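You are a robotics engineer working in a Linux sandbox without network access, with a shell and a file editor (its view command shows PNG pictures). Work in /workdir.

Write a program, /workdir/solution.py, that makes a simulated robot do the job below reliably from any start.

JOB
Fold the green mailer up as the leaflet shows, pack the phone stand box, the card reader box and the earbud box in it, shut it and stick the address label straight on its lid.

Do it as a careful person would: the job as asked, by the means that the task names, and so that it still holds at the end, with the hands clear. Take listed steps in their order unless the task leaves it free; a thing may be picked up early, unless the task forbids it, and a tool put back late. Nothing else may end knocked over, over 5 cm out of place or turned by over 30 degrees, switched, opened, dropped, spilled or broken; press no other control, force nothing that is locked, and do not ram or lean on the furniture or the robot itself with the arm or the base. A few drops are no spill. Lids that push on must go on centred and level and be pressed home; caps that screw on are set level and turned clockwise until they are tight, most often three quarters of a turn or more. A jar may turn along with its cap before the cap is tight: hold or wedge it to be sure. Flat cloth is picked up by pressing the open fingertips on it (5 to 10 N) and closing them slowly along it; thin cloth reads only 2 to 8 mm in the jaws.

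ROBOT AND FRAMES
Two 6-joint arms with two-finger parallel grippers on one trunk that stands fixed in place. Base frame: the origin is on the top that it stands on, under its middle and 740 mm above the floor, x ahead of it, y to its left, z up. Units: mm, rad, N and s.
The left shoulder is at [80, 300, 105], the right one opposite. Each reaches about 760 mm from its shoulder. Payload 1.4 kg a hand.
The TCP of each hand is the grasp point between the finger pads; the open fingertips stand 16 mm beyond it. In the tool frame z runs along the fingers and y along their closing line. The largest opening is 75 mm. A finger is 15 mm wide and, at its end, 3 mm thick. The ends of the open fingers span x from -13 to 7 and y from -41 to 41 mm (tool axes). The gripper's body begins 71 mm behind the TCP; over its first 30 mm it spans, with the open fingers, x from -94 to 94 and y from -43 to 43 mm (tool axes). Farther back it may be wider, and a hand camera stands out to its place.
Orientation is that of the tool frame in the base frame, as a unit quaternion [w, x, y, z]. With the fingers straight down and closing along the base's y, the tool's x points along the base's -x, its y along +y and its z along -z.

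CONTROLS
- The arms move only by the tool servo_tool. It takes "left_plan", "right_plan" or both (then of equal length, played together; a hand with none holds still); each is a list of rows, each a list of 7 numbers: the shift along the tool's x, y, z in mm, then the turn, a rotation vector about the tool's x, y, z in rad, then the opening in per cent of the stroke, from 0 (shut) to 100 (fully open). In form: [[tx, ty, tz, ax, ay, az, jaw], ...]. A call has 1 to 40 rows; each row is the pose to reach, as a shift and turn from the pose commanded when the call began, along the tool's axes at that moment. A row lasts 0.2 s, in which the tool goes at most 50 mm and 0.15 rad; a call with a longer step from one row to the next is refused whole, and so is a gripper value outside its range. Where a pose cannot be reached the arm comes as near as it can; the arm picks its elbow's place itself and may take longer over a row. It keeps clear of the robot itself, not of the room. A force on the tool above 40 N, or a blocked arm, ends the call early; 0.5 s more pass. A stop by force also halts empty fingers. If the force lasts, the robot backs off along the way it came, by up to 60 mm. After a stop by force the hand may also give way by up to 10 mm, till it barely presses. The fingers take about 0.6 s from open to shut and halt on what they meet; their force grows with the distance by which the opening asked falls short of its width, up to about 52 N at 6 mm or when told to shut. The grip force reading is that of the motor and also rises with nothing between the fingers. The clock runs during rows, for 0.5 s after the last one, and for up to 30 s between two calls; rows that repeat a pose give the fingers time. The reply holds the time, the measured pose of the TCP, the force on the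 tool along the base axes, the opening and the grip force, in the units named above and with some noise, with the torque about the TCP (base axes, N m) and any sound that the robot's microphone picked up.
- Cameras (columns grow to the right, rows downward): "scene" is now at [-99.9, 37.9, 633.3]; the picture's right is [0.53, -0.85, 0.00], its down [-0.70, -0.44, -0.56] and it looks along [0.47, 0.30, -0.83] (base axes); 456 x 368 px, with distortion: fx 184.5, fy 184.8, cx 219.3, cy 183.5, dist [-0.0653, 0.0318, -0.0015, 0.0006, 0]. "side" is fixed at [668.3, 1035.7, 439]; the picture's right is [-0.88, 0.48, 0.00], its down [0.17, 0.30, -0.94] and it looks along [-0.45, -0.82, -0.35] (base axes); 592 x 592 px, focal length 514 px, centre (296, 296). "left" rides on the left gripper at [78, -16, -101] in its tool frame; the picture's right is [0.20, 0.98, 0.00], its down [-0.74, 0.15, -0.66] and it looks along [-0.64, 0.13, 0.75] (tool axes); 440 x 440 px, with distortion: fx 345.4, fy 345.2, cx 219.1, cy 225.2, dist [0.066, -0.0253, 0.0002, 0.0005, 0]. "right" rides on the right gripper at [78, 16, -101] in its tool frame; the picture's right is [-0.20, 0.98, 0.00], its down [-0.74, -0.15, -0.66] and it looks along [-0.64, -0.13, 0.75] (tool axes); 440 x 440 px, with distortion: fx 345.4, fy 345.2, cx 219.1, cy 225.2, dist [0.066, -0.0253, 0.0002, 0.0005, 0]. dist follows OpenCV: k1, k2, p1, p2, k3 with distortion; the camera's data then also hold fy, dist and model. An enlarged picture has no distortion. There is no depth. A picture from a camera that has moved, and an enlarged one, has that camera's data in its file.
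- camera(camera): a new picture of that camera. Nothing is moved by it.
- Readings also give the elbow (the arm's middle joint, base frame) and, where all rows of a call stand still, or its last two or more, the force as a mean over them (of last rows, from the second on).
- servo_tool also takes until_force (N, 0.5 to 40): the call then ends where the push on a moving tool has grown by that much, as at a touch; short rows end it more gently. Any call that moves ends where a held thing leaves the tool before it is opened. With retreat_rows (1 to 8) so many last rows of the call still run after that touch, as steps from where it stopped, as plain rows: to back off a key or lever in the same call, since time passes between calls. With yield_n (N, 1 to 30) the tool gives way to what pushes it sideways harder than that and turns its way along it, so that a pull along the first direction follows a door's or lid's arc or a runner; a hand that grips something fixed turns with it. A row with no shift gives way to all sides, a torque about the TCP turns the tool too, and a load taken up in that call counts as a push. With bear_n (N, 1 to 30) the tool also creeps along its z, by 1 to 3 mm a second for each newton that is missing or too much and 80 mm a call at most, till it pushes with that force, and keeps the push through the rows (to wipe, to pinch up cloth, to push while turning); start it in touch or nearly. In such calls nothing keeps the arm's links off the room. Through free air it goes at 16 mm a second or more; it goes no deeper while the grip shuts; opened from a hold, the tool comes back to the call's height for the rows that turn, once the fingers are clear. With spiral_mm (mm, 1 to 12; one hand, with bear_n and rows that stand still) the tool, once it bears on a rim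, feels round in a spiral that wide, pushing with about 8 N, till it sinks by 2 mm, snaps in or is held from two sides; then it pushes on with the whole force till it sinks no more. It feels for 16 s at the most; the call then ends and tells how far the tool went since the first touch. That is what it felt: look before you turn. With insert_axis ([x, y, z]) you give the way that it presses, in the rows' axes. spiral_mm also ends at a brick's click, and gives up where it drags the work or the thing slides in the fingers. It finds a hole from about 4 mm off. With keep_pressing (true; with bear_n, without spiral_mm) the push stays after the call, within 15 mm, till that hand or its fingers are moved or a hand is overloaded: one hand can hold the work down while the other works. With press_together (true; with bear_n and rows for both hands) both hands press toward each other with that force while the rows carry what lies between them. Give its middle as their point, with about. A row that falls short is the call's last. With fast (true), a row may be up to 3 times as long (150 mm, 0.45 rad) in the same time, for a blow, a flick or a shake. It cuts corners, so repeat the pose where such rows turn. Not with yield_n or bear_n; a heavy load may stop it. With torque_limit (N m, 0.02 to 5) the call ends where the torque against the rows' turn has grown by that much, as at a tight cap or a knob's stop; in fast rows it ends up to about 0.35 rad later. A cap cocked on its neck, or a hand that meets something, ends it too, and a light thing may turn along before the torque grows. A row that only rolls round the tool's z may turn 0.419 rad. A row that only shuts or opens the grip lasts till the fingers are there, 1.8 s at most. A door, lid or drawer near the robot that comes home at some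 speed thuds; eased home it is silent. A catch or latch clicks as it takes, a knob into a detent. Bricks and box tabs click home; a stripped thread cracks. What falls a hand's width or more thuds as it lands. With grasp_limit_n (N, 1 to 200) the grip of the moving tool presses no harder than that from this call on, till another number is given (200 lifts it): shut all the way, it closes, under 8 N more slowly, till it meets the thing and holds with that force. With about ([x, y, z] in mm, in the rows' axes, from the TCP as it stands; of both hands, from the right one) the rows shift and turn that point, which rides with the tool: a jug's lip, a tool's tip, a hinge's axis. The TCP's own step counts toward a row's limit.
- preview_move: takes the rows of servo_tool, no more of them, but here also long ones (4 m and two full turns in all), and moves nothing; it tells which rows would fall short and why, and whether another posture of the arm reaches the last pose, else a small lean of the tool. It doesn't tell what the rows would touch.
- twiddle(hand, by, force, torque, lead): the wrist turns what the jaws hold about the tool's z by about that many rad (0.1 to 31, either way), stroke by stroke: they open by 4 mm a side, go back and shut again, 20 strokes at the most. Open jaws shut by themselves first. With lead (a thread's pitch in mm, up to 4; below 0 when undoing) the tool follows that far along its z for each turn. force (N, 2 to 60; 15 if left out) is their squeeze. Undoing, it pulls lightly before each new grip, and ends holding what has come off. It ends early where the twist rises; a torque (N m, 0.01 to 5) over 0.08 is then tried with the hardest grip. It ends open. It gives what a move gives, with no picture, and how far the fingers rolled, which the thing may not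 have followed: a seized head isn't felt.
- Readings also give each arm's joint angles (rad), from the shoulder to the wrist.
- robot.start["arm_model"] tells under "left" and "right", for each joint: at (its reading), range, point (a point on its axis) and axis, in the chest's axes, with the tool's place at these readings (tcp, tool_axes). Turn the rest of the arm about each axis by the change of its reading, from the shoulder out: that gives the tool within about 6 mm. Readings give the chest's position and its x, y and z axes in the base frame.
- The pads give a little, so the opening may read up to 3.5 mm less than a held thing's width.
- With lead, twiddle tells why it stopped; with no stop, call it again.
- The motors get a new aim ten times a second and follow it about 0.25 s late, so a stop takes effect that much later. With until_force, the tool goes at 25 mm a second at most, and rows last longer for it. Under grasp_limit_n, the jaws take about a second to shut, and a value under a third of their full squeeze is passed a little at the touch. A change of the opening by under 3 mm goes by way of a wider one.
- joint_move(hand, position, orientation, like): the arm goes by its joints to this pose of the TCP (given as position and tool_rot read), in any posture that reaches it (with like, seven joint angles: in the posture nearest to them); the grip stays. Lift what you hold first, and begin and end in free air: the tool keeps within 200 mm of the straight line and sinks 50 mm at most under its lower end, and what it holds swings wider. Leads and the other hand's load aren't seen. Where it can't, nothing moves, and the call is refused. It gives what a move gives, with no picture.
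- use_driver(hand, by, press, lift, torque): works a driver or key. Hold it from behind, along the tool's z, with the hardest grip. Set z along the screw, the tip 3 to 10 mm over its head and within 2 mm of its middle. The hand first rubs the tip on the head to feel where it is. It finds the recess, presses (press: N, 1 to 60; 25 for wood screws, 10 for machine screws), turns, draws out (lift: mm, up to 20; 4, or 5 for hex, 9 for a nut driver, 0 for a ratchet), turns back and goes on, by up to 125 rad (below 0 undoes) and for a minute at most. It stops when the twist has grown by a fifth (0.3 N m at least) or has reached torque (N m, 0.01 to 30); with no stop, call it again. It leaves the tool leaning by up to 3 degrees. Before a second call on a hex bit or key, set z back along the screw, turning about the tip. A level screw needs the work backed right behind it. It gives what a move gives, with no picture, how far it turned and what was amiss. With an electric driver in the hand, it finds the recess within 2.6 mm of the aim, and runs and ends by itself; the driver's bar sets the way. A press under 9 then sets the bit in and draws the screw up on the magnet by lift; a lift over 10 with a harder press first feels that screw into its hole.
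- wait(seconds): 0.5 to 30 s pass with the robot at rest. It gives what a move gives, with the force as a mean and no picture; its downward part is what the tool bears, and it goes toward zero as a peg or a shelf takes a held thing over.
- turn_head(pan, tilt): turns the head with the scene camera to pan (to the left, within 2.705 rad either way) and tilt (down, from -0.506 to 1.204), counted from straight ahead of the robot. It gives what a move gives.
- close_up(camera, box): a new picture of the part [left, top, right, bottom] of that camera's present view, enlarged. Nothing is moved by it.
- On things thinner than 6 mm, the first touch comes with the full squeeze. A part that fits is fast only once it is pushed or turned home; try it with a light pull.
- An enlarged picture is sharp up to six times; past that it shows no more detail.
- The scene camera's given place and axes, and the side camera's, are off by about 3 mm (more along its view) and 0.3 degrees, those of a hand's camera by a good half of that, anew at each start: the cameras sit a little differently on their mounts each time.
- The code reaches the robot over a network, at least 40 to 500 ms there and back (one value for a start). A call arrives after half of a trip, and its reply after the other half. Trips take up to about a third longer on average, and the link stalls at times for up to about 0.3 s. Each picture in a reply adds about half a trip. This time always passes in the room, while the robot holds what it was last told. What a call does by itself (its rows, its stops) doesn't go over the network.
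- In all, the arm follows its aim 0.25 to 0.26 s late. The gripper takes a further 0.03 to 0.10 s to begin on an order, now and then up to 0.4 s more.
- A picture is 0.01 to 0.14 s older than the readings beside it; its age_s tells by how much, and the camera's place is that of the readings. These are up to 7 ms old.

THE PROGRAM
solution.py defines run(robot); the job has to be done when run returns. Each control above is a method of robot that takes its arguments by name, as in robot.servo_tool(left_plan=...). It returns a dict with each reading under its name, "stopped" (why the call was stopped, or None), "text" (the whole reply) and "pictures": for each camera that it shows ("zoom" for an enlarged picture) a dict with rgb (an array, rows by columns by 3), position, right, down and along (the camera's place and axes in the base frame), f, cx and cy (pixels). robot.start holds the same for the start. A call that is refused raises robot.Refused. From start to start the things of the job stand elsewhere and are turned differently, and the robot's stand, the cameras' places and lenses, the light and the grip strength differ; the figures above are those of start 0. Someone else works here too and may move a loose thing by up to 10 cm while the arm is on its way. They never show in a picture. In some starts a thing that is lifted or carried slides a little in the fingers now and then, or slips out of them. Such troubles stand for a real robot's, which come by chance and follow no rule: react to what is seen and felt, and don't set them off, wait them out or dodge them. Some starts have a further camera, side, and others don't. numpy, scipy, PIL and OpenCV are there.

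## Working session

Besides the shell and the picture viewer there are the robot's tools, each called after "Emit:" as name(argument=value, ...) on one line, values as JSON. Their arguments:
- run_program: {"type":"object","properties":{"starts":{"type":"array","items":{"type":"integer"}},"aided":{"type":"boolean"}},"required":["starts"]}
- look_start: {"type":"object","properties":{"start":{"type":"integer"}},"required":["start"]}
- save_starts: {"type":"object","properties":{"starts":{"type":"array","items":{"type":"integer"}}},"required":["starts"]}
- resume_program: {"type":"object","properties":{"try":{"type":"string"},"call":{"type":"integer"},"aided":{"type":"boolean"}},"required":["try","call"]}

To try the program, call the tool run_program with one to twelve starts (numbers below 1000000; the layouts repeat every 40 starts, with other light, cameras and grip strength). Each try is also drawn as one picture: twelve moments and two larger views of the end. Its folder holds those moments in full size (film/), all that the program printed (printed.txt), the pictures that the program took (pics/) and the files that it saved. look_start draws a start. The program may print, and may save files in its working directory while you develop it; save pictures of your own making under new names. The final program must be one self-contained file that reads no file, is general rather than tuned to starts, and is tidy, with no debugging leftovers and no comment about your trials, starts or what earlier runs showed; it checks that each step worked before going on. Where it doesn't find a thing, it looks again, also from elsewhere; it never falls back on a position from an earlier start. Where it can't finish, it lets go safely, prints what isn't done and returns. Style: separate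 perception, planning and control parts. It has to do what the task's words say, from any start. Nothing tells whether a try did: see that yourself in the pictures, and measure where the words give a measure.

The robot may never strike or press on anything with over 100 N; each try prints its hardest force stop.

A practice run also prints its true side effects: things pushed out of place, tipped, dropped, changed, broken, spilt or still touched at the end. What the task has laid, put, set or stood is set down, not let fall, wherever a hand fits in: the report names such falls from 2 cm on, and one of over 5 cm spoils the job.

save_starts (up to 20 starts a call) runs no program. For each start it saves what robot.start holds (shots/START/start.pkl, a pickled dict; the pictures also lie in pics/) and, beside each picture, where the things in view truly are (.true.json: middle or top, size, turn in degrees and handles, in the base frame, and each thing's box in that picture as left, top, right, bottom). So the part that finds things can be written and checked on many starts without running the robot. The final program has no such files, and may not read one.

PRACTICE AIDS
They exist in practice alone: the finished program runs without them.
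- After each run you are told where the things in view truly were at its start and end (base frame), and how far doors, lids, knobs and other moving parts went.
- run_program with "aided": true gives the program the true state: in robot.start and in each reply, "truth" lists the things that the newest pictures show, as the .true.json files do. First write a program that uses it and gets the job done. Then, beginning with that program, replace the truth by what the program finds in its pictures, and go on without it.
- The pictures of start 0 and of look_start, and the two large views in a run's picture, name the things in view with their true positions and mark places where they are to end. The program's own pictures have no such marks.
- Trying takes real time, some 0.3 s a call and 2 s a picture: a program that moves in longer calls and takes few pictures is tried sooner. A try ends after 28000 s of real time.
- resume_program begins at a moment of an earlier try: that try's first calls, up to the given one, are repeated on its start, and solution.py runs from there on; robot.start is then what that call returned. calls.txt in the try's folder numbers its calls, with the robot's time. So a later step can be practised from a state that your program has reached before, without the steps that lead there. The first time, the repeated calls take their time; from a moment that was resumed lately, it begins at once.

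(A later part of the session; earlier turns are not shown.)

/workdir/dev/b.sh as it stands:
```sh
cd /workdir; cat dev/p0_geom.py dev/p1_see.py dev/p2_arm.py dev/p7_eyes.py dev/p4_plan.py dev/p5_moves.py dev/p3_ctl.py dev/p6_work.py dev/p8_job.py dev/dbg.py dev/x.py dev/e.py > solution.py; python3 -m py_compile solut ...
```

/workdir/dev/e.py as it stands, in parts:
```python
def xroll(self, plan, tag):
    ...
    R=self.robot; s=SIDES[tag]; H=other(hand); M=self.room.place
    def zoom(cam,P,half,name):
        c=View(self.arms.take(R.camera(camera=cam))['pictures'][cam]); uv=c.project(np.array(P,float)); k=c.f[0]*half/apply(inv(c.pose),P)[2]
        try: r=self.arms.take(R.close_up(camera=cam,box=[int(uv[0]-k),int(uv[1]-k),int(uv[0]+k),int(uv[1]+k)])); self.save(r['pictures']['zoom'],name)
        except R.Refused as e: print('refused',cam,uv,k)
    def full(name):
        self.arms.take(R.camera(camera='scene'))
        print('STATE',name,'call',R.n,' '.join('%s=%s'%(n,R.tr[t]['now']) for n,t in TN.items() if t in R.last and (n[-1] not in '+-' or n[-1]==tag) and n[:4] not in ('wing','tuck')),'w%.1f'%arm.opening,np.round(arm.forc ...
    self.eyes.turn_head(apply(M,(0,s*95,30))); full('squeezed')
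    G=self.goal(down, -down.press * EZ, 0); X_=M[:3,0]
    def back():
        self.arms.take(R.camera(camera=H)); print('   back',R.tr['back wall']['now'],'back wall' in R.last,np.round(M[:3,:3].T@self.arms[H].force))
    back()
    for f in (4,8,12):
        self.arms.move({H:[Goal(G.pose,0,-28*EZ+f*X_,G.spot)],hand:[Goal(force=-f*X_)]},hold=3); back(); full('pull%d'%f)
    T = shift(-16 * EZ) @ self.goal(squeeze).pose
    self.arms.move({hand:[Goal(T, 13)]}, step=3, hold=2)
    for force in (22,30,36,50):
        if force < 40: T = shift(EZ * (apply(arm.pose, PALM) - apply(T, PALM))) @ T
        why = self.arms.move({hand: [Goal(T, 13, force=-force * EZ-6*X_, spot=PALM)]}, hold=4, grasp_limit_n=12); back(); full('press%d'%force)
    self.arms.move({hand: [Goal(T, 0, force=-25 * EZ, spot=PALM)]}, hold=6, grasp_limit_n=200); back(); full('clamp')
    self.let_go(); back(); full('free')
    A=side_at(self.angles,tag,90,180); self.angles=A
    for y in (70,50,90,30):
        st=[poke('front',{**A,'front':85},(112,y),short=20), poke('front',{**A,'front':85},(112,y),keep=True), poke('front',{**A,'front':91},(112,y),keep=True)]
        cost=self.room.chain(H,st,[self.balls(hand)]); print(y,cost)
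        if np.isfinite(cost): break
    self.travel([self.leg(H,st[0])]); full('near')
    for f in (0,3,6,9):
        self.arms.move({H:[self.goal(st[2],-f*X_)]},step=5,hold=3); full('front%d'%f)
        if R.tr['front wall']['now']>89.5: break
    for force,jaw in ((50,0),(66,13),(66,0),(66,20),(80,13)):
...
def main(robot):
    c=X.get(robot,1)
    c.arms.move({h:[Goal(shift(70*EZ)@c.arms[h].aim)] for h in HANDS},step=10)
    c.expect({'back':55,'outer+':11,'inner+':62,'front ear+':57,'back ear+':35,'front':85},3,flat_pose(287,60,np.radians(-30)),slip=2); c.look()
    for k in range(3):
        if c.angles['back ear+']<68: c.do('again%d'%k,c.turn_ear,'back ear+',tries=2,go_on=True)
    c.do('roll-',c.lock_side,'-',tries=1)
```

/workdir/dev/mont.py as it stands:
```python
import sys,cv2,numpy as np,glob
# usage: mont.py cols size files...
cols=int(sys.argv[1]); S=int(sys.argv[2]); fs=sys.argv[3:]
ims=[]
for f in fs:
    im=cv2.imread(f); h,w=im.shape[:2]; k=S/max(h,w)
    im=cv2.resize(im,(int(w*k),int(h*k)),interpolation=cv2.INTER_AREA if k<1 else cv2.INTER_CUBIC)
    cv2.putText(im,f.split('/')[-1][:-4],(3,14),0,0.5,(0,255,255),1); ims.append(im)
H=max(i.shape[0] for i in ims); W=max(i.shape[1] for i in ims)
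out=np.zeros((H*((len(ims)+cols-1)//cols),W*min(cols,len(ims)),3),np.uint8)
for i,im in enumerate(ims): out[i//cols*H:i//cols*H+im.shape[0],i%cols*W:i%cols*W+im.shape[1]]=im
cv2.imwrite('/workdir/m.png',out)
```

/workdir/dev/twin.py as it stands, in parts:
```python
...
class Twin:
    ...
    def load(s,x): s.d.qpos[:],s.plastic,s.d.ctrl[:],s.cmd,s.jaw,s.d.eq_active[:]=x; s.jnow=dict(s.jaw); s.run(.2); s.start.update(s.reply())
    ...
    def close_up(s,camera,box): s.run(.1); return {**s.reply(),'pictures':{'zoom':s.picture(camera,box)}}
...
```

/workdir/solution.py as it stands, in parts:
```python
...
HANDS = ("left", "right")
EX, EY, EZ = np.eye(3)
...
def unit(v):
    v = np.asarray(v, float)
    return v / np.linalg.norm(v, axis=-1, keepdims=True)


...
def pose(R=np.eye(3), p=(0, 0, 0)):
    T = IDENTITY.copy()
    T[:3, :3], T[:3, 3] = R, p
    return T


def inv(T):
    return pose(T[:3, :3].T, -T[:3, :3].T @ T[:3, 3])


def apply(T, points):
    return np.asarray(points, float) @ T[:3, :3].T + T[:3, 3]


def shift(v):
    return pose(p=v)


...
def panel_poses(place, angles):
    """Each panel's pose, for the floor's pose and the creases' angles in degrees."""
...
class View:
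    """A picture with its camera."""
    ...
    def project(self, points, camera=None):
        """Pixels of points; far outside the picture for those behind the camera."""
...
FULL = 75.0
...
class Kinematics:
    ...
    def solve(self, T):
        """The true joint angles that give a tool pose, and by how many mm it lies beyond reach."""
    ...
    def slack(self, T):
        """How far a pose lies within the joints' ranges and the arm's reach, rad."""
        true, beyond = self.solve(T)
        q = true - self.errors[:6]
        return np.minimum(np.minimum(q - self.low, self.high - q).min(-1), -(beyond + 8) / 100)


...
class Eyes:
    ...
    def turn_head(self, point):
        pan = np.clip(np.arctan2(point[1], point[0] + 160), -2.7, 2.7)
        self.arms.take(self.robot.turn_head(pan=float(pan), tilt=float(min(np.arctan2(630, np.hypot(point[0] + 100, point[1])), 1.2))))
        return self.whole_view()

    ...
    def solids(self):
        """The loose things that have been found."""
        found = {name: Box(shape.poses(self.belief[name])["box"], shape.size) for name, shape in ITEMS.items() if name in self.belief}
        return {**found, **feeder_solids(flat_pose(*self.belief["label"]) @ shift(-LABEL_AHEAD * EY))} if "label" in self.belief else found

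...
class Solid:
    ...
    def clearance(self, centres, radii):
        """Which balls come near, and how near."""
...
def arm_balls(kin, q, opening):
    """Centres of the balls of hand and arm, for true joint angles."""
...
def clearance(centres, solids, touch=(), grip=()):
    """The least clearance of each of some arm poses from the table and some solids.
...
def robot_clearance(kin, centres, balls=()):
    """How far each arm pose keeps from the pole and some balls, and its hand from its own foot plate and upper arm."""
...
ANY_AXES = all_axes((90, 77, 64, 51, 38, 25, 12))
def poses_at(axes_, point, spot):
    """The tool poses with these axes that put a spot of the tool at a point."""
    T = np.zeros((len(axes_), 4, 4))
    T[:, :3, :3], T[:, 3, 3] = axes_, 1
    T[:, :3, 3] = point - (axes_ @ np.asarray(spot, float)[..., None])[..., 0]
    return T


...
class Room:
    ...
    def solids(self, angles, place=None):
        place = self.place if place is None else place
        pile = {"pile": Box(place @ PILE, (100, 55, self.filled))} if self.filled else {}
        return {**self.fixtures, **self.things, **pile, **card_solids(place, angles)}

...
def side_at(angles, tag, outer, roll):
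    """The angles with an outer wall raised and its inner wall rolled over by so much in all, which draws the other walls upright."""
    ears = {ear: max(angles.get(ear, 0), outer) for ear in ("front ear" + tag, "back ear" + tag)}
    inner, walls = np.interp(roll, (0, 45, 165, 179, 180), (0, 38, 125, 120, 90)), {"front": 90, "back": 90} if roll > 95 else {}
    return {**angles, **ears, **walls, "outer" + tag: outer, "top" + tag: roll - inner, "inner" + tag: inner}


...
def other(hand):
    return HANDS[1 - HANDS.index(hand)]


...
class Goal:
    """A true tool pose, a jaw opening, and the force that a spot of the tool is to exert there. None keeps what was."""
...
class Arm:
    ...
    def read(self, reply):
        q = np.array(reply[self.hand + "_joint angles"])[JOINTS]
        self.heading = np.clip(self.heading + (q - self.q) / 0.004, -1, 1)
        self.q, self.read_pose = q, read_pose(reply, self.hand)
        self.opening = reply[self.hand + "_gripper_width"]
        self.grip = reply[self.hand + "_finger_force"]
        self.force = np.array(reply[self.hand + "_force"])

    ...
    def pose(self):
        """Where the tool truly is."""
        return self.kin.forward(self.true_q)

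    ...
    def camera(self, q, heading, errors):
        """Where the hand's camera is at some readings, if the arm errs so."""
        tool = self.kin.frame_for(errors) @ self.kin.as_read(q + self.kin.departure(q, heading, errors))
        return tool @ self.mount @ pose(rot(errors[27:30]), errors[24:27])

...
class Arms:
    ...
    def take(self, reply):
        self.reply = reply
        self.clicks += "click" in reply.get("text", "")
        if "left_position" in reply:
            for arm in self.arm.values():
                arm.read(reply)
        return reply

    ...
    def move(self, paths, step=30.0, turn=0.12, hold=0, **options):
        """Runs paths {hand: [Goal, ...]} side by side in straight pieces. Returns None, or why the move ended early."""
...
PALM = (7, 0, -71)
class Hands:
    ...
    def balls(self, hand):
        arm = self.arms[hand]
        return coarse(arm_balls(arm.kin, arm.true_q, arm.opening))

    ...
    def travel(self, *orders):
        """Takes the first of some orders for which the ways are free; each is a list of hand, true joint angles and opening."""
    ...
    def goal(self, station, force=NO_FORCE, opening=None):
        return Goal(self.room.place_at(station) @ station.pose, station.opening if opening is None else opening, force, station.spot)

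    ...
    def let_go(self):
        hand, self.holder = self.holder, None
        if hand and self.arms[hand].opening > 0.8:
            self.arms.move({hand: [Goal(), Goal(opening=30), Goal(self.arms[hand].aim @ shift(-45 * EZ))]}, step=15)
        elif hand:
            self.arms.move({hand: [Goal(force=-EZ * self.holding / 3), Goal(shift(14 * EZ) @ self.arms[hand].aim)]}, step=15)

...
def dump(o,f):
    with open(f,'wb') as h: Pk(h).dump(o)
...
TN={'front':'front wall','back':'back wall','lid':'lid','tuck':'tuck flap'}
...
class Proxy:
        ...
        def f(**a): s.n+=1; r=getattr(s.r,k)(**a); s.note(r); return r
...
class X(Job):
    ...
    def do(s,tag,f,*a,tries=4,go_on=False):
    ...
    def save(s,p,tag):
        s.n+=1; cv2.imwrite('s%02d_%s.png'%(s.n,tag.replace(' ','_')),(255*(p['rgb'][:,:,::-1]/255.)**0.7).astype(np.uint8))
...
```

Emit:
resume_program(try="058_start25", call=501, aided=true)

```text
start 25: the program ran to its end; ended at 1166 s after 124 calls; force stops 1, the hardest at 47 N; side effects: order front is still touched; order left roll is still touched; picture: runs/074_start25/film.png
truly, at the start (base frame, mm): green mailer middle [312.0, 292.0, 2.0], turned 55.0 degrees; phone stand box middle [265.0, -29.0, 9.0], turned -42.0 degrees; green mailer inside top [309.0, 295.0, 3.0], turned 55.0 degrees; card reader box middle [85.0, 73.0, 9.0], turned 162.0 degrees; earbud box middle [311.0, -148.0, 10.0], turned -135.0 degrees; address label middle [118.0, 618.0, 75.0], turned 120.0 degrees; green mailer front wall middle [389.0, 239.0, 2.0], turned to 0.0 degrees (shut 90.0, open 0.0); green mailer right front ear middle [461.0, 344.0, 2.0], turned to -0.0 degrees (shut 90.0, open 0.0); green mailer right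 outer wall middle [390.0, 404.0, 2.0], turned to 0.0 degrees (shut 90.0, open 0.0); green mailer right wall top middle [411.0, 433.0, 2.0], turned to 0.0 degrees (shut 90.0, open 0.0); green mailer right inner wall middle [431.0, 462.0, 2.0], turned to 0.0 degrees (shut 90.0, open 0.0); green mailer back wall middle [235.0, 346.0, 2.0], turned to -0.0 degrees (shut 90.0, open 0.0); green mailer right back ear middle [309.0, 450.0, 2.0], turned to 0.0 degrees (shut 90.0, open 0.0); green mailer left front ear middle [316.0, 135.0, 2.0], turned to -0.0 degrees (shut 90.0, open 0.0); green mailer left outer wall middle [235.0, 181.0, 2.0], turned to 0.0 degrees (shut 90.0, open 0.0); green mailer left wall top middle [214.0, 151.0, 2.0], turned to 0.0 degrees (shut 90.0, open 0.0)
truly, at the end (base frame, mm): green mailer middle [318.0, 65.0, 2.0], turned -118.0 degrees; phone stand box middle [273.0, 644.0, 9.0], turned 44.0 degrees; card reader box middle [277.0, -325.0, 9.0], turned 179.0 degrees; earbud box middle [369.0, 717.0, 10.0], turned -45.0 degrees; address label middle [118.0, 618.0, 75.0], turned 120.0 degrees; green mailer left inner wall middle [364.0, 149.0, 37.0], turned to 109.5 degrees (shut 90.0, open 0.0); green mailer left outer wall middle [367.0, 156.0, 34.0], turned to 90.1 degrees (shut 90.0, open 0.0); green mailer left back ear middle [399.0, 135.0, 36.0], turned to 90.0 degrees (shut 90.0, open 0.0); green mailer left wall top middle [366.0, 153.0, 68.0], turned to 69.1 degrees (shut 90.0, open 0.0); green mailer left front ear middle [335.0, 169.0, 34.0], turned to 89.7 degrees (shut 90.0, open 0.0); green mailer right front ear middle [228.0, -18.0, 33.0], turned to 55.6 degrees (shut 90.0, open 0.0); green mailer front wall middle [263.0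, 94.0, 34.0], turned to 88.3 degrees (shut 90.0, open 0.0); green mailer back wall middle [376.0, 34.0, 34.0], turned to 83.1 degrees (shut 90.0, open 0.0); green mailer left lid wing middle [442.0, 130.0, 126.0], turned to -1.4 degrees (shut 90.0, open 0.0); green mailer right outer wall middle [254.0, -55.0, 5.0], turned to 6.7 degrees (shut 90.0, open 0.0); green mailer right back ear middle [302.0, -45.0, 36.0], turned to 80.1 degrees (shut 90.0, open 0.0)
truly, parts that move: green mailer front wall turns from 90 (shut) to 0 (open) degrees: 0 at the start, 0 to 90.9 on the way, 88.3 at the end; green mailer right front ear turns from 90 (shut) to 0 (open) degrees: -0 at the start, -0 to 56.9 on the way, 55.6 at the end; green mailer right outer wall turns from 90 (shut) to 0 (open) degrees: 0 at the start, 0 to 11.8 on the way, 6.7 at the end; green mailer right wall top turns from 90 (shut) to 0 (open) degrees: 0 at the start, 0 to 2.2 on the way, 2.1 at the end; green mailer right inner wall turns from 90 (shut) to 0 (open) degrees: 0 at the start, 0 to 62 on the way, 61.4 at the end; green mailer back wall turns from 90 (shut) to 0 (open) degrees: -0 at the start, -0 to 90.9 on the way, 83.1 at the end; green mailer right back ear turns from 90 (shut) to 0 (open) degrees: 0 at the start, 0 to 138.1 on the way, 80.1 at the end; green mailer left front ear turns from 90 (shut) to 0 (open) degrees: -0 at the start, -0 to 90.7 on the way, 89.7 at the end
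Exception('end')
```

```bash
cd /workdir; grep -A70 'STATE squeezed' runs/074_start25/log.txt | cut -c1-230 | sed 's/front ear/fe/; s/back ear/be/' | head -60
```

```text
STATE squeezed call 573 fe-=90.0 be-=90.1 outer-=90.4 top-=31.3 inner-=131.8 w16.6 [-3.  3.  7.]
   back 63.4 False [ 2. -3. 12.]
   back 63.4 False [-2.  2. 13.]
STATE pull4 call 577 fe-=90.0 be-=90.1 outer-=90.4 top-=33.0 inner-=131.0 w16.1 [-1. -0.  4.]
   back 63.4 False [-1. -1. 15.]
STATE pull8 call 580 fe-=90.0 be-=90.1 outer-=90.4 top-=34.4 inner-=130.5 w15.5 [0. 1. 3.]
   back 63.4 False [-7.  3. 15.]
STATE pull12 call 583 fe-=90.0 be-=90.1 outer-=90.4 top-=35.7 inner-=129.9 w15.5 [-2.  0.  1.]
   back 63.4 False [-0. -2.  4.]
STATE press22 call 588 fe-=90.0 be-=90.1 outer-=90.4 top-=41.2 inner-=127.9 w17.3 [ 5. -2.  1.]
   back 63.4 False [-0. -1. -0.]
STATE press30 call 592 fe-=89.8 be-=89.8 outer-=90.3 top-=56.4 inner-=119.3 w13.1 [-5.  4. 17.]
   back 63.4 False [ 0. -0.  0.]
STATE press36 call 595 fe-=89.6 be-=89.6 outer-=89.8 top-=69.6 inner-=107.1 w13.0 [-10.   4.  26.]
   back 63.4 False [1. 1. 0.]
STATE press50 call 598 fe-=89.6 be-=89.6 outer-=89.7 top-=69.8 inner-=106.9 w13.1 [-7.  3. 36.]
   back 63.4 False [-0.  0. -0.]
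STATE clamp call 601 fe-=89.8 be-=89.7 outer-=90.2 top-=69.8 inner-=110.2 w8.5 [-7.  5. 22.]
   back 63.4 False [-3.  4. -0.]
STATE free call 604 fe-=89.6 be-=89.6 outer-=90.0 top-=70.0 inner-=110.1 w8.2 [-2.  2. 19.]
70 0.34031062114155225
STATE near call 606 front=86.8 back=90.9 fe-=89.6 be-=89.6 outer-=90.0 top-=69.9 inner-=110.2 w8.1 [-2.  0. 20.]
STATE front0 call 608 front=90.7 back=90.8 fe-=89.6 be-=89.6 outer-=90.0 top-=70.2 inner-=110.0 w8.1 [-1. -0. 20.]
None
   back 90.8 True [ 5. -3.  0.]
STATE f50 j0 call 611 front=90.9 back=90.8 fe-=89.6 be-=89.6 outer-=90.0 top-=70.5 inner-=109.6 w8.8 [-2. -0. 29.]
None
   back 83.1 True [ 2. -2.  0.]
STATE f66 j13 call 614 front=90.1 back=83.1 fe-=89.7 be-=89.7 outer-=90.1 top-=69.6 inner-=109.0 w13.0 [-6.  3. 36.]
None
   back 83.1 True [ 2. -2.  1.]
STATE f66 j0 call 617 front=90.1 back=83.1 fe-=90.7 be-=90.4 outer-=90.4 top-=68.7 inner-=110.0 w9.8 [ 1.  0. 35.]
None
   back 83.2 True [ 3. -1.  1.]
STATE f66 j20 call 620 front=90.0 back=83.2 fe-=89.6 be-=89.7 outer-=89.9 top-=69.9 inner-=108.8 w19.5 [ 1. -0. 37.]
stopped in row 3 (left hand): the force on the tool passed i
   back 83.1 True [ 1.  0. -1.]
STATE f80 j13 call 623 front=88.3 back=83.1 fe-=89.7 be-=90.0 outer-=90.1 top-=69.1 inner-=109.5 w12.8 [-8.  5. 20.]
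Traceback (most recent call last):
  File "solution.py", line 2831, in attempt
    return step(*args)
  File "solution.py", line 3059, in lock_side
    self.roll(plan, tag)
    ~~~~~~~~~^^^^^^^^^^^
  File "solution.py", line 3302, in xroll
    raise Exception('end')
Exception: end
```

```bash
cd /workdir; grep -h SOUND runs/*/log.txt runs/*/printed.txt 2>/dev/null | sort | uniq -c | sort -rn | head; ls runs/074_start25 | grep -v '^v0\|^ck_' ; tail -n 28 runs/074_start25/calls.txt | cut -c1-220; python3 - <<'E'
import pickle
s=pickle.load(open('shots/0/start.pkl','rb')); print(s.keys()); print(s['text'][:1500])
E
```

```text
      2   SOUND heard: thud
      1   SOUND heard: thud, thud
calls.txt
film
film.png
log.txt
pics
printed.txt
s24_side.png
s25_holder.png
solution.py
598 1145.8 s camera
599 1147.9 s servo_tool
600 1148.0 s camera
601 1148.1 s camera
602 1150.2 s servo_tool
603 1150.2 s camera
604 1150.4 s camera
605 1152.6 s servo_tool
606 1152.7 s camera
607 1155.2 s servo_tool
608 1155.2 s camera
609 1157.3 s servo_tool
610 1157.4 s camera
611 1157.5 s camera
612 1159.3 s servo_tool
613 1159.4 s camera
614 1159.6 s camera
615 1161.6 s servo_tool
616 1161.7 s camera
617 1161.8 s camera
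618 1163.7 s servo_tool
619 1163.8 s camera
620 1163.9 s camera
621 1165.0 s servo_tool
622 1165.1 s camera
623 1165.2 s camera
624 1165.4 s close_up
625 1165.6 s camera
dict_keys(['stopped', 'text', 'time_s', 'left_position', 'left_tool_rot', 'left_force', 'left_moment', 'left_gripper_width', 'left_finger_force', 'left_joint angles', 'left_elbow', 'right_position', 'right_tool_rot', 'right_force', 'right_moment', 'right_gripper_width', 'right_finger_force', 'right_joint angles', 'right_elbow', 'chest position', 'chest axes', 'head pan, tilt', 'pictures', 'arm_model'])
time_s: 0.0
left_position: [399.5, 297.0, 133.3]
left_tool_rot: [0.003, -0.004, 1.0, -0.004]
left_force: [-1.2, -0.6, -0.9]
left_moment: [-0.03, 0.01, 0.03]
left_gripper_width: 75.0
left_finger_force: 0.0
left_joint angles: [0.003, 0.435, 0.0, 1.26, 1.44, 1.564, 0.012]
left_elbow: [190.8, 301.1, 344.9]
right_position: [399.7, -296.3, 133.3]
right_tool_rot: [0.004, 0.003, 1.0, 0.005]
right_force: [-0.7, -0.3, 0.1]
right_moment: [0.09, -0.02, 0.01]
right_gripper_width: 75.3
right_finger_force: 0.1
right_joint angles: [0.005, 0.436, 0.0, 1.258, 1.44, 1.562, 0.012]
right_elbow: [190.0, -298.8, 343.7]
chest position: [0.2, -0.1, 105.1]
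chest axes: [[1.0, 0.0, 0.0], [0.0, 1.0, 0.0], [0.0, 0.0, 1.0]]
head pan, tilt: [0.562, 0.977]
```

```bash
cd /workdir; grep -n "def lookouts" -A26 dev/p4_plan.py dev/p5_moves.py | cut -d- -f3- | cut -c1-220
```

```text
dev/p5_moves.py:587:def lookouts(room, angles, hand, mount, aims, distances, rng, balls=(), count=400):
    """True joint angles, well clear of everything, at which a hand's camera looks down at one of some points."""
    turned = ANY_AXES[rng.integers(len(ANY_AXES), size=5 * count)]
    sight = unit(mount[:3, :3] @ [0, -0.25, 1])
    turned = turned[(turned @ sight)[:, 2] < -0.6][:count]
    spots = mount[:3, 3] + rng.uniform(*distances, (len(turned), 1)) * sight
    T = poses_at(turned, np.asarray(aims)[rng.integers(len(aims), size=len(turned))], spots)
    kin = room.kins[hand]
    q = kin.solve(T)[0]
    q = q[(kin.slack(T) > 0.1) & (np.abs(q[:, 4] - np.pi / 2) < 1.1) & (T[:, 2, 3] > 110)]
    if not len(q):
        return q
    centres = arm_balls(kin, q, FULL)
    return q[np.minimum(clearance(centres, room.solids(angles)), robot_clearance(kin, centres, balls)) >= FAR - 1]


def blank_points(place, angles):
    return np.vstack([apply(T, np.c_[PANELS[name].outline, np.zeros(len(PANELS[name].outline))]) for name, T in panel_poses(place, angles).items()])


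def distance_to_blank(xy, places):
    """How far some points lie from the flat blank at the nearest of some places."""
    points = np.c_[xy, np.zeros(len(xy))]
    return np.min([((apply(inv(place), points)[:, :2] @ FAN) - extents).max(1) for place in places for extents in CardShape.extents.values()], 0)


def parking(room, ground, name, places):
```

```bash
cd /workdir; python3 - <<'E'
s=open('dev/e.py').read()
a=s.index("    self.eyes.turn_head(apply(M,(0,s*95,30)))"); b=s.index("    raise Exception('end')")
new='''    self.eyes.turn_head(apply(M,(0,s*95,30))); full('squeezed')
    T = shift(-16 * EZ) @ self.goal(squeeze).pose
    self.arms.move({hand:[Goal(T, 13)]}, step=3, hold=2)
    for force in (22,30,36):
        T = shift(EZ * (apply(arm.pose, PALM) - apply(T, PALM))) @ T
        why = self.arms.move({hand: [Goal(T, 13, force=-force * EZ, spot=PALM)]}, hold=4, grasp_limit_n=12)
    full('press'); self.let_go(); full('free')
    A=side_at(self.angles,tag,90,180); self.angles=A
    aim=apply(M,(30,s*96,4)); ok=peek(self,H,aim,M[:3,:3]@(0.1,-s*1,0.9),[self.balls(hand)])
    def z(n):
        if ok: zoom(self,H,aim,32,n)
    z('w13')
    for force,jaw,lim in ((40,0,4),(40,0,7),(40,0,10),(40,0,14),(40,0,20),(40,0,30),(40,0,50),(40,0,20),(40,0,10),(40,0,4),(40,22,30),(30,22,30),(24,22,30),(18,22,30),(12,22,30),(6,22,30),(0,22,30),(-10,22,30)):
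        why=self.arms.move({hand: [Goal(T, jaw, force=-force * EZ, spot=PALM)]}, hold=8, grasp_limit_n=lim); full('f%d j%d l%d %s'%(force,jaw,lim,'stop' if why else ''))
        if (force,jaw,lim) in ((40,0,50),(40,22,30),(6,22,30)): z('f%dj%d'%(force,jaw))
'''
s=s[:a]+new+s[b:]
a=s.index("    def zoom("); b=s.index("    def full(")
s=s[:a]+s[b:]
s=s.replace("'w%.1f'%arm.opening,np.round(arm.force))","'w%.1f g%.0f'%(arm.opening,arm.grip),np.round(arm.force),'Y%.2f z%.2f'%foot(R,tag))")
s='''def foot(R,tag):
    o,t,i=np.radians(np.cumsum([R.tr[TN[n+tag]]['now'] for n in ('outer','top','inner')]))
    return 103.24+65.07*np.cos(o)+6.8*np.cos(t)+66*np.cos(i), 1.5+65.07*np.sin(o)+6.8*np.sin(t)+66*np.sin(i)
def zoom(self,cam,P,half,name):
    R=self.robot; c=View(self.arms.take(R.camera(camera=cam))['pictures'][cam]); uv=c.project(np.array(P,float)); k=c.f[0]*half/apply(inv(c.pose),P)[2]
    try: r=self.arms.take(R.close_up(camera=cam,box=[int(uv[0]-k),int(uv[1]-k),int(uv[0]+k),int(uv[1]+k)])); self.save(r['pictures']['zoom'],name); dump(r['pictures']['zoom'],name+'.pkl')
    except R.Refused as e: print('refused',cam,uv,k)
def peek(self,H,aim,want,balls,dist=(190,260)):
    mount=self.arms[H].mount; kin=self.arms[H].kin; rng=self.rng; n=6000
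    turned=ANY_AXES[rng.integers(len(ANY_AXES),size=n)]; sight=unit(mount[:3,:3]@[0,-0.2,1]); good=-(turned@sight)@unit(want); turned=turned[good>0.9]; good=good[good>0.9]
    T=poses_at(turned,np.tile(aim,(len(turned),1)),mount[:3,3]+rng.uniform(*dist,(len(turned),1))*sight)
    q=kin.solve(T)[0]; c=arm_balls(kin,q,FULL); m=(kin.slack(T)>0.05)&(np.minimum(clearance(c,self.room.solids(self.angles)),robot_clearance(kin,c,balls))>=10)
    q,good=q[m],good[m]; print('peek',len(q))
    if not len(q): return False
    try: self.travel(*[[(H,q[i],FULL)] for i in np.argsort(-good)[:6]])
    except Trouble as e: print(e); return False
    print('cam at',np.round(apply(inv(self.room.place),(self.arms[H].pose@mount)[:3,3]))); return True
'''+s
s=s.replace("    c.do('roll-'","""    M=c.room.place; aim=apply(M,(35,100,3))
    for H in HANDS:
        if peek(c,H,aim,EZ,[c.balls(other(H))]): zoom(c,H,aim,36,'slot'); break
    aim=apply(panel_poses(M,c.angles)['inner+'],(35,235,1.5)); n=panel_poses(M,c.angles)['inner+'][:3,2]
    for H in HANDS:
        if peek(c,H,aim,n+0.2*EZ,[c.balls(other(H))],(220,300)): zoom(c,H,aim,45,'tab'); break
    c.do('roll-'""")
open('dev/e.py','w').write(s)
E
sh dev/b.sh; python3 -c "import ast;ast.parse(open('solution.py').read())"
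```

```text
(no output)
```

Emit:
resume_program(try="058_start25", call=501, aided=true)

```text
start 25: the program ran to its end; ended at 1082 s after 38 calls; force stops 0; side effects: none; picture: runs/075_start25/film.png
truly, at the start (base frame, mm): green mailer middle [312.0, 292.0, 2.0], turned 55.0 degrees; phone stand box middle [265.0, -29.0, 9.0], turned -42.0 degrees; green mailer inside top [309.0, 295.0, 3.0], turned 55.0 degrees; card reader box middle [85.0, 73.0, 9.0], turned 162.0 degrees; earbud box middle [311.0, -148.0, 10.0], turned -135.0 degrees; address label middle [118.0, 618.0, 75.0], turned 120.0 degrees; green mailer front wall middle [389.0, 239.0, 2.0], turned to 0.0 degrees (shut 90.0, open 0.0); green mailer right front ear middle [461.0, 344.0, 2.0], turned to -0.0 degrees (shut 90.0, open 0.0); green mailer right outer wall middle [390.0, 404.0, 2.0], turned to 0.0 degrees (shut 90.0, open 0.0); green mailer right wall top middle [411.0, 433.0, 2.0], turned to 0.0 degrees (shut 90.0, open 0.0); green mailer right inner wall middle [431.0, 462.0, 2.0], turned to 0.0 degrees (shut 90.0, open 0.0); green mailer back wall middle [235.0, 346.0, 2.0], turned to -0.0 degrees (shut 90.0, open 0.0); green mailer right back ear middle [309.0, 450.0, 2.0], turned to 0.0 degrees (shut 90.0, open 0.0); green mailer left front ear middle [316.0, 135.0, 2.0], turned to -0.0 degrees (shut 90.0, open 0.0); green mailer left outer wall middle [235.0, 181.0, 2.0], turned to 0.0 degrees (shut 90.0, open 0.0); green mailer left wall top middle [214.0, 151.0, 2.0], turned to 0.0 degrees (shut 90.0, open 0.0)
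truly, at the end (base frame, mm): green mailer middle [304.0, -32.0, 2.0], turned -70.0 degrees; phone stand box middle [273.0, 644.0, 9.0], turned 44.0 degrees; green mailer inside top [307.0, -31.0, 3.0], turned -70.0 degrees; card reader box middle [277.0, -325.0, 9.0], turned 179.0 degrees; earbud box middle [369.0, 717.0, 10.0], turned -45.0 degrees; address label middle [118.0, 618.0, 75.0], turned 120.0 degrees; green mailer tuck flap middle [462.0, 25.0, 186.0], turned to -0.0 degrees (shut 90.0, open 0.0); green mailer lid middle [420.0, 10.0, 110.0], turned to -0.6 degrees (shut 90.0, open 0.0); green mailer right lid wing middle [460.0, -99.0, 111.0], turned to 0.5 degrees (shut 90.0, open 0.0); green mailer left lid wing middle [381.0, 119.0, 111.0], turned to 0.7 degrees (shut 90.0, open 0.0)
truly, parts that move: green mailer front wall turns from 90 (shut) to 0 (open) degrees: 0 at the start, 0 to 89.6 on the way, 85.5 at the end; green mailer right front ear turns from 90 (shut) to 0 (open) degrees: -0 at the start, -0 to 56.9 on the way, 56.8 at the end; green mailer right outer wall turns from 90 (shut) to 0 (open) degrees: 0 at the start, 0 to 11.8 on the way, 11.3 at the end; green mailer right wall top turns from 90 (shut) to 0 (open) degrees: 0 at the start, 0 to 2.2 on the way, 2.2 at the end; green mailer right inner wall turns from 90 (shut) to 0 (open) degrees: 0 at the start, 0 to 62 on the way, 61.8 at the end; green mailer back wall turns from 90 (shut) to 0 (open) degrees: -0 at the start, -0 to 60.3 on the way, 60.3 at the end; green mailer right back ear turns from 90 (shut) to 0 (open) degrees: 0 at the start, 0 to 137.6 on the way, 81.5 at the end; green mailer left front ear turns from 90 (shut) to 0 (open) degrees: -0 at the start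, -0 to 87.4 on the way, 87.3 at the end
Trouble('left hand out of reach, approached as far as the arm can: row 34 (row 34: joint 4 at its en
```

```bash
cd /workdir; grep 'STATE\|peek\|cam at\|SOUND\|refused\|Error' runs/075_start25/log.txt | cut -c1-230 | sed 's/front ear/fe/; s/back ear/be/' | head -60; python3 dev/mont.py 3 520 runs/075_start25/s2*.png
```

```text
peek 23
cam at [ 38.  79. 255.]
peek 20
cam at [-36.  -5. 217.]
```

View /workdir/m.png

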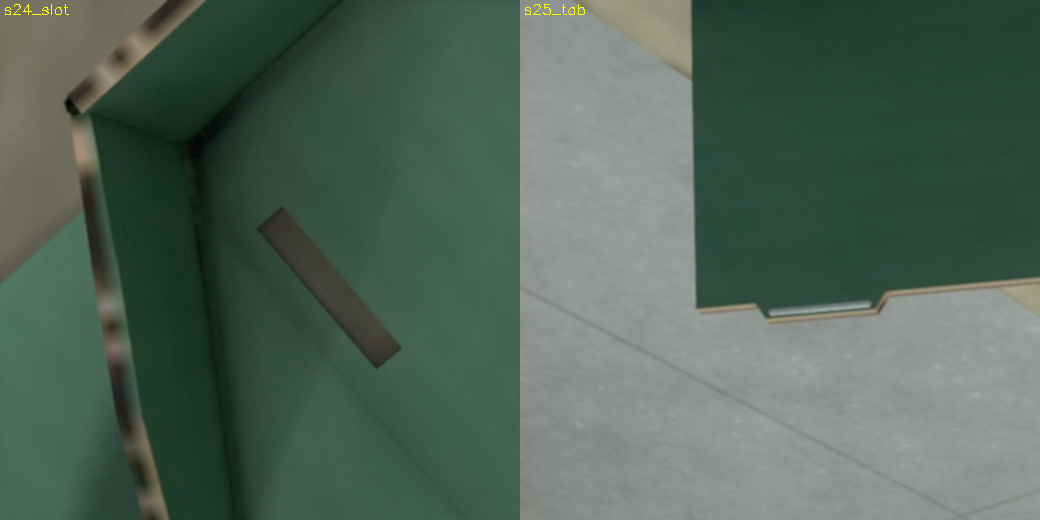

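```bash
cd /workdir; tail -n 22 runs/075_start25/log.txt | cut -c1-200; grep -n "def route" -A42 dev/p4_plan.py | cut -d- -f2- | cut -c1-200
```

```text
cam at [ 38.  79. 255.]
peek 20
cam at [-36.  -5. 217.]
PLAN left 0.2 b90 d78 -> b90 d78 
   see74 left True 76/111 err [0 1] -0.1 t0 4.0s
  astride [60 26 28] e [-2  1  0] f0 l0.0 w30.0 g0 [-1  1  3] M[ 1 -1] y0 t0 be+=82
  grip [60 26 26] e [-1  1 -2] f0 l0.0 w1.9 g56 [ 2 -1  1] M[-2 -1] y0 t0 front=90 be+=82 outer+=5
  slide [  40 -135   27] e [ -22 -160   -1] f0 l0.0 w2.4 g57 [ 8 -3  1] M[ 61 -71] y-39 t0 front=89 be+=82 outer+=6
   see75 left True 87/106 err [-3  0] 0.1 t0 0.2s
   see76 scene True 148/198 err [-1  1] -0.1 t0 0.2s
PLAN right 0.1 b-90 d78 -> b-90 d78 
lock_side: left hand out of reach, approached as far as the arm can: row 34 (row 34: joint 4 at its end (1 is at the shoulder); short by 5.0 mm and 0.017 rad)
Traceback (most recent call last):
  File "solution.py", line 2430, in prepare
    self.travel(self.legs_aside(idle, [self.passage(work), self.room.sweep(plan.hand, plan.stations), *moving]) + [work])
    ~~~~~~~~~~~^^^^^^^^^^^^^^^^^^^^^^^^^^^^^^^^^^^^^^^^^^^^^^^^^^^^^^^^^^^^^^^^^^^^^^^^^^^^^^^^^^^^^^^^^^^^^^^^^^^^^^^^^^
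  File "solution.py", line 2395, in travel
    self.check(self.arms.play(way, grasp_limit_n=200))
    ~~~~~~~~~~^^^^^^^^^^^^^^^^^^^^^^^^^^^^^^^^^^^^^^^^
  File "solution.py", line 2374, in check
    raise Trouble(why)
<run_path>.Trouble: left hand out of reach, approached as far as the arm can: row 34 (row 34: joint 4 at its end (1 is at the shoulder); short by 5.0 mm and 0.017 rad)
371:def route(kin, start, goal, openings, solids, balls, rng, caution, load=None):
    """True joint angles and jaw openings to pass through from start to goal in free air, or None.

    A tree of free ways grows from either end till the two meet. The load is points of what the hand carries, in the tool frame."""
    swings, ends = np.array([450, 450, 400, 300, 220, 130]), np.array([start, goal])

    def free(q, opening):
        centres = arm_balls(kin, q, opening)
        least = np.minimum(clearance(centres, solids), robot_clearance(kin, centres, balls) - 6 - caution)
        return least if load is None else np.minimum(least, load_clearance(kin.forward(q), load, solids, balls))

    def advance(a, b, jaws):
        """The free part of the straight way between two postures, and whether that is all of it."""
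        q = np.linspace(a, b, 2 + int(np.abs(a - b) @ swings / 22))
        wanted = np.minimum((at_ends - 1.5 + np.abs(q[:, None] - ends) @ swings / 30).min(1), 13)
        for first in range(0, len(q), 20):
            part = slice(first, first + 20)
            blocked = np.any([free(q[part], jaw) < wanted[part] for jaw in set(jaws)], 0)
            if blocked.any():
                return q[:first + blocked.argmax()], False
        return q, True

    def aim(end, count):
        """A posture to grow towards: at first one that is drawn back or raised, later any."""
        q = trees[end][rng.integers(len(trees[end])) * (count > 5)][0]
        if count < 6 or rng.random() < 0.4:
            T = kin.forward(q)
            way = (60 * EZ - 30 * T[:3, 2], -70 * T[:3, 2], 150 * EZ)[count // 2] if count < 6 else rng.normal(40 * EZ, 70)
            q = kin.solve(shift(way) @ T)[0]
        else:
            q = q + (ends[1 - end] - q) * rng.random() + rng.normal((0, -0.25, 0, 0, 0, 0), (0.5, 0.4, 0.5, 0.6, 0.6, 0.7))
        return np.clip(q, np.maximum(kin.low + 0.06, [-9, -9, -9, -9, 0.22, -9]), np.minimum(kin.high - 0.06, [9, 9, 9, 9, 2.92, 9]))

    def nearest(tree, q):
        return tree[np.argmin([np.linalg.norm((node[0] - q) * swings) for node in tree])]

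    def branch(node):
        return [node] + branch(node[2]) if node else []

    at_ends = np.array([free(ends[[end]], openings[end])[0] for end in (0, 1)])
    trees = [[(ends[end], openings[end], None)] for end in (0, 1)]
    way = [trees[0][0], trees[1][0]] if advance(start, goal, openings)[1] else None
    for count in range(700 * (way is None)):
```

```bash
cd /workdir; python3 - <<'E'
import cv2,numpy as np
a=cv2.imread('runs/075_start25/s25_tab.png'); b=cv2.imread('runs/075_start25/s24_slot.png'); print(a.shape,b.shape)
h=a.shape[0]; k=h/520
A=cv2.resize(a[int(270*k):int(345*k),int(160*k):int(400*k)],(1440,450),interpolation=cv2.INTER_CUBIC)
B=cv2.resize(b[int(120*k):int(400*k),int(160*k):int(440*k)],(700,700),interpolation=cv2.INTER_CUBIC); B=cv2.normalize(B,None,0,330,cv2.NORM_MINMAX)
cv2.imwrite('m.png',np.vstack([A,np.hstack([B,np.zeros((700,740,3),np.uint8)])]))
E
```

```text
(440, 440, 3) (440, 440, 3)
```

View /workdir/m.png

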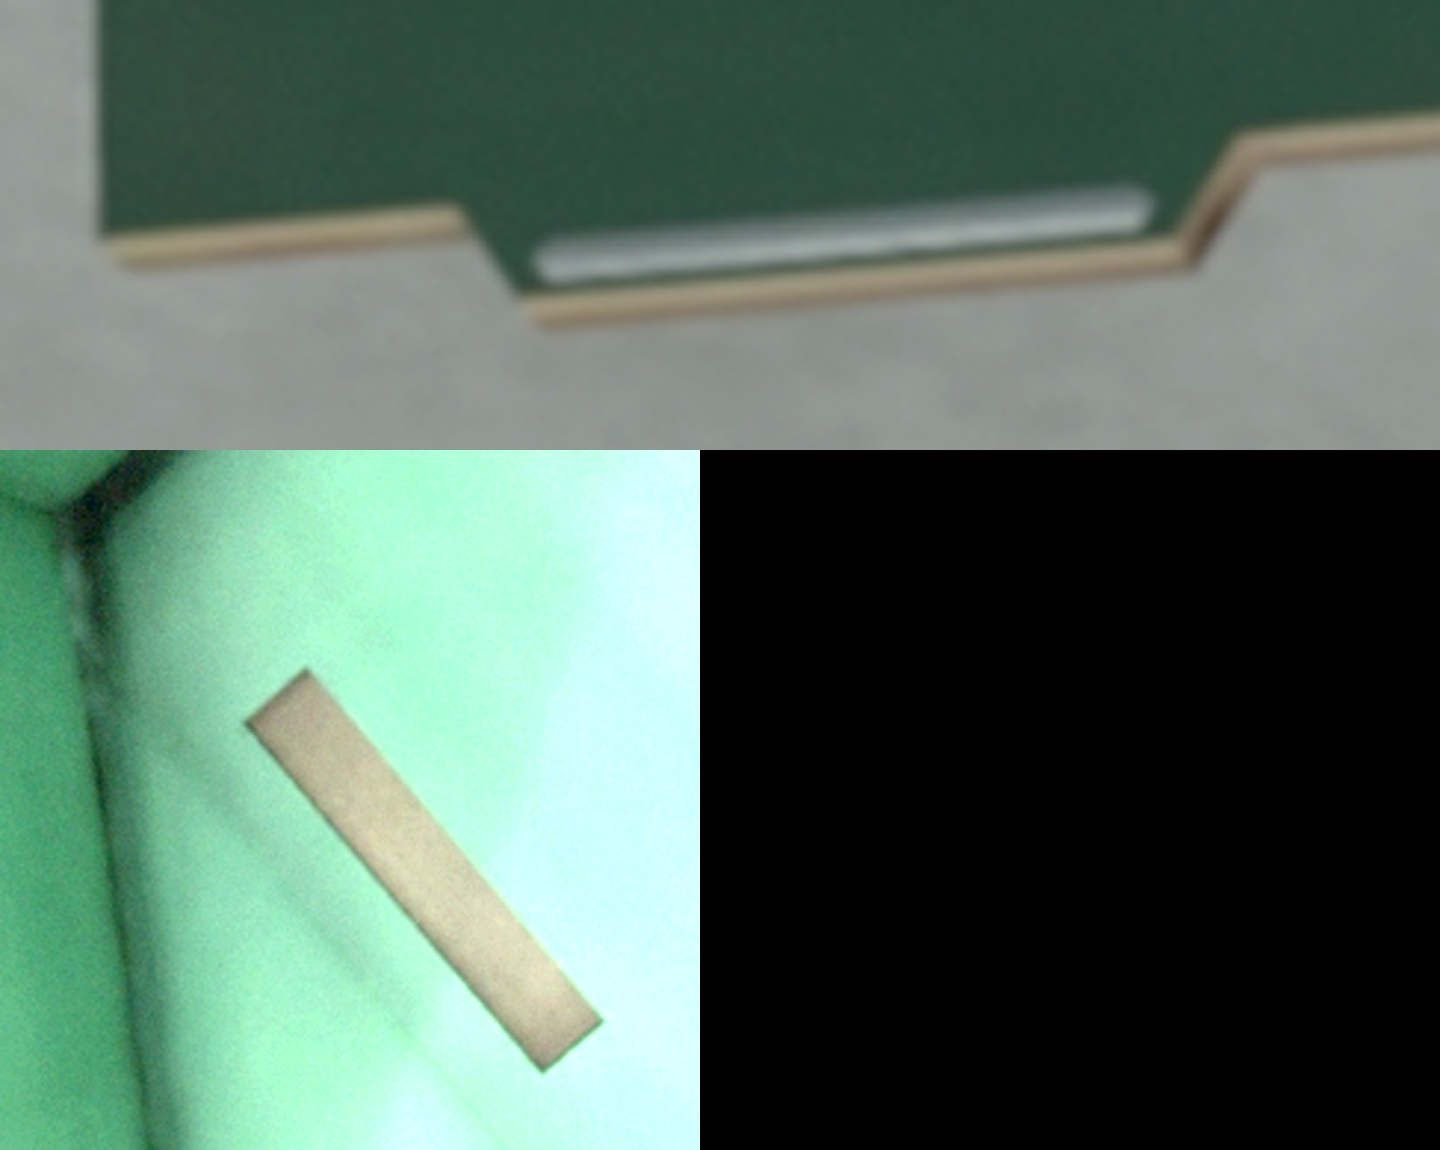

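```bash
cd /workdir; python3 - <<'E'
s=open('dev/e.py').read()
a=s.index("    M=c.room.place; aim=apply(M,(35,100,3))"); b=s.index("    c.do('roll-'")
s=s[:a]+s[b:]
s=s.replace("kin.slack(T)>0.05","kin.slack(T)>0.1")
open('dev/e.py','w').write(s)
E
sh dev/b.sh; python3 -c "import ast;ast.parse(open('solution.py').read())"
```

```text
(no output)
```

Emit:
resume_program(try="058_start25", call=501, aided=true)

```text
start 25: the program ran to its end; ended at 1197 s after 127 calls; force stops 0; side effects: none; picture: runs/076_start25/film.png
truly, at the start (base frame, mm): green mailer middle [312.0, 292.0, 2.0], turned 55.0 degrees; phone stand box middle [265.0, -29.0, 9.0], turned -42.0 degrees; green mailer inside top [309.0, 295.0, 3.0], turned 55.0 degrees; card reader box middle [85.0, 73.0, 9.0], turned 162.0 degrees; earbud box middle [311.0, -148.0, 10.0], turned -135.0 degrees; address label middle [118.0, 618.0, 75.0], turned 120.0 degrees; green mailer front wall middle [389.0, 239.0, 2.0], turned to 0.0 degrees (shut 90.0, open 0.0); green mailer right front ear middle [461.0, 344.0, 2.0], turned to -0.0 degrees (shut 90.0, open 0.0); green mailer right outer wall middle [390.0, 404.0, 2.0], turned to 0.0 degrees (shut 90.0, open 0.0); green mailer right wall top middle [411.0, 433.0, 2.0], turned to 0.0 degrees (shut 90.0, open 0.0); green mailer right inner wall middle [431.0, 462.0, 2.0], turned to 0.0 degrees (shut 90.0, open 0.0); green mailer back wall middle [235.0, 346.0, 2.0], turned to -0.0 degrees (shut 90.0, open 0.0); green mailer right back ear middle [309.0, 450.0, 2.0], turned to 0.0 degrees (shut 90.0, open 0.0); green mailer left front ear middle [316.0, 135.0, 2.0], turned to -0.0 degrees (shut 90.0, open 0.0); green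 mailer left outer wall middle [235.0, 181.0, 2.0], turned to 0.0 degrees (shut 90.0, open 0.0); green mailer left wall top middle [214.0, 151.0, 2.0], turned to 0.0 degrees (shut 90.0, open 0.0)
truly, at the end (base frame, mm): green mailer middle [302.0, 71.0, 2.0], turned -122.0 degrees; phone stand box middle [273.0, 644.0, 9.0], turned 44.0 degrees; green mailer inside top [305.0, 69.0, 3.0], turned -122.0 degrees; earbud box middle [369.0, 717.0, 10.0], turned -45.0 degrees; address label middle [118.0, 618.0, 75.0], turned 120.0 degrees; green mailer left inner wall middle [353.0, 153.0, 36.0], turned to 98.9 degrees (shut 90.0, open 0.0); green mailer left outer wall middle [357.0, 159.0, 34.0], turned to 89.6 degrees (shut 90.0, open 0.0); green mailer left back ear middle [387.0, 136.0, 36.0], turned to 89.7 degrees (shut 90.0, open 0.0); green mailer front wall middle [248.0, 105.0, 34.0], turned to 85.4 degrees (shut 90.0, open 0.0); green mailer left wall top middle [355.0, 156.0, 67.0], turned to 80.4 degrees (shut 90.0, open 0.0); green mailer left front ear middle [324.0, 176.0, 35.0], turned to 89.5 degrees (shut 90.0, open 0.0); green mailer back wall middle [357.0, 37.0, 34.0], turned to 83.7 degrees (shut 90.0, open 0.0); green mailer left lid wing middle [429.0, 129.0, 126.0], turned to -1.4 degrees (shut 90.0, open 0.0); green mailer right front ear middle [206.0, -4.0, 34.0], turned to 56.2 degrees (shut 90.0, open 0.0); green mailer right back ear middle [279.0, -37.0, 36.0], turned to 80.6 degrees (shut 90.0, open 0.0); green mailer lid middle [367.0, 31.0, 126.0], turned to -1.2 degrees (shut 90.0, open 0.0)
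truly, parts that move: green mailer front wall turns from 90 (shut) to 0 (open) degrees: 0 at the start, 0 to 89.7 on the way, 85.4 at the end; green mailer right front ear turns from 90 (shut) to 0 (open) degrees: -0 at the start, -0 to 56.9 on the way, 56.2 at the end; green mailer right outer wall turns from 90 (shut) to 0 (open) degrees: 0 at the start, 0 to 11.8 on the way, 10.6 at the end; green mailer right wall top turns from 90 (shut) to 0 (open) degrees: 0 at the start, 0 to 2.2 on the way, 2.1 at the end; green mailer right inner wall turns from 90 (shut) to 0 (open) degrees: 0 at the start, 0 to 62 on the way, 61.4 at the end; green mailer back wall turns from 90 (shut) to 0 (open) degrees: -0 at the start, -0 to 83.7 on the way, 83.7 at the end; green mailer right back ear turns from 90 (shut) to 0 (open) degrees: 0 at the start, 0 to 137.8 on the way, 80.6 at the end; green mailer left front ear turns from 90 (shut) to 0 (open) degrees: -0 at the start, -0 to 90 on the way, 89.5 at the end
Exception('end')
```

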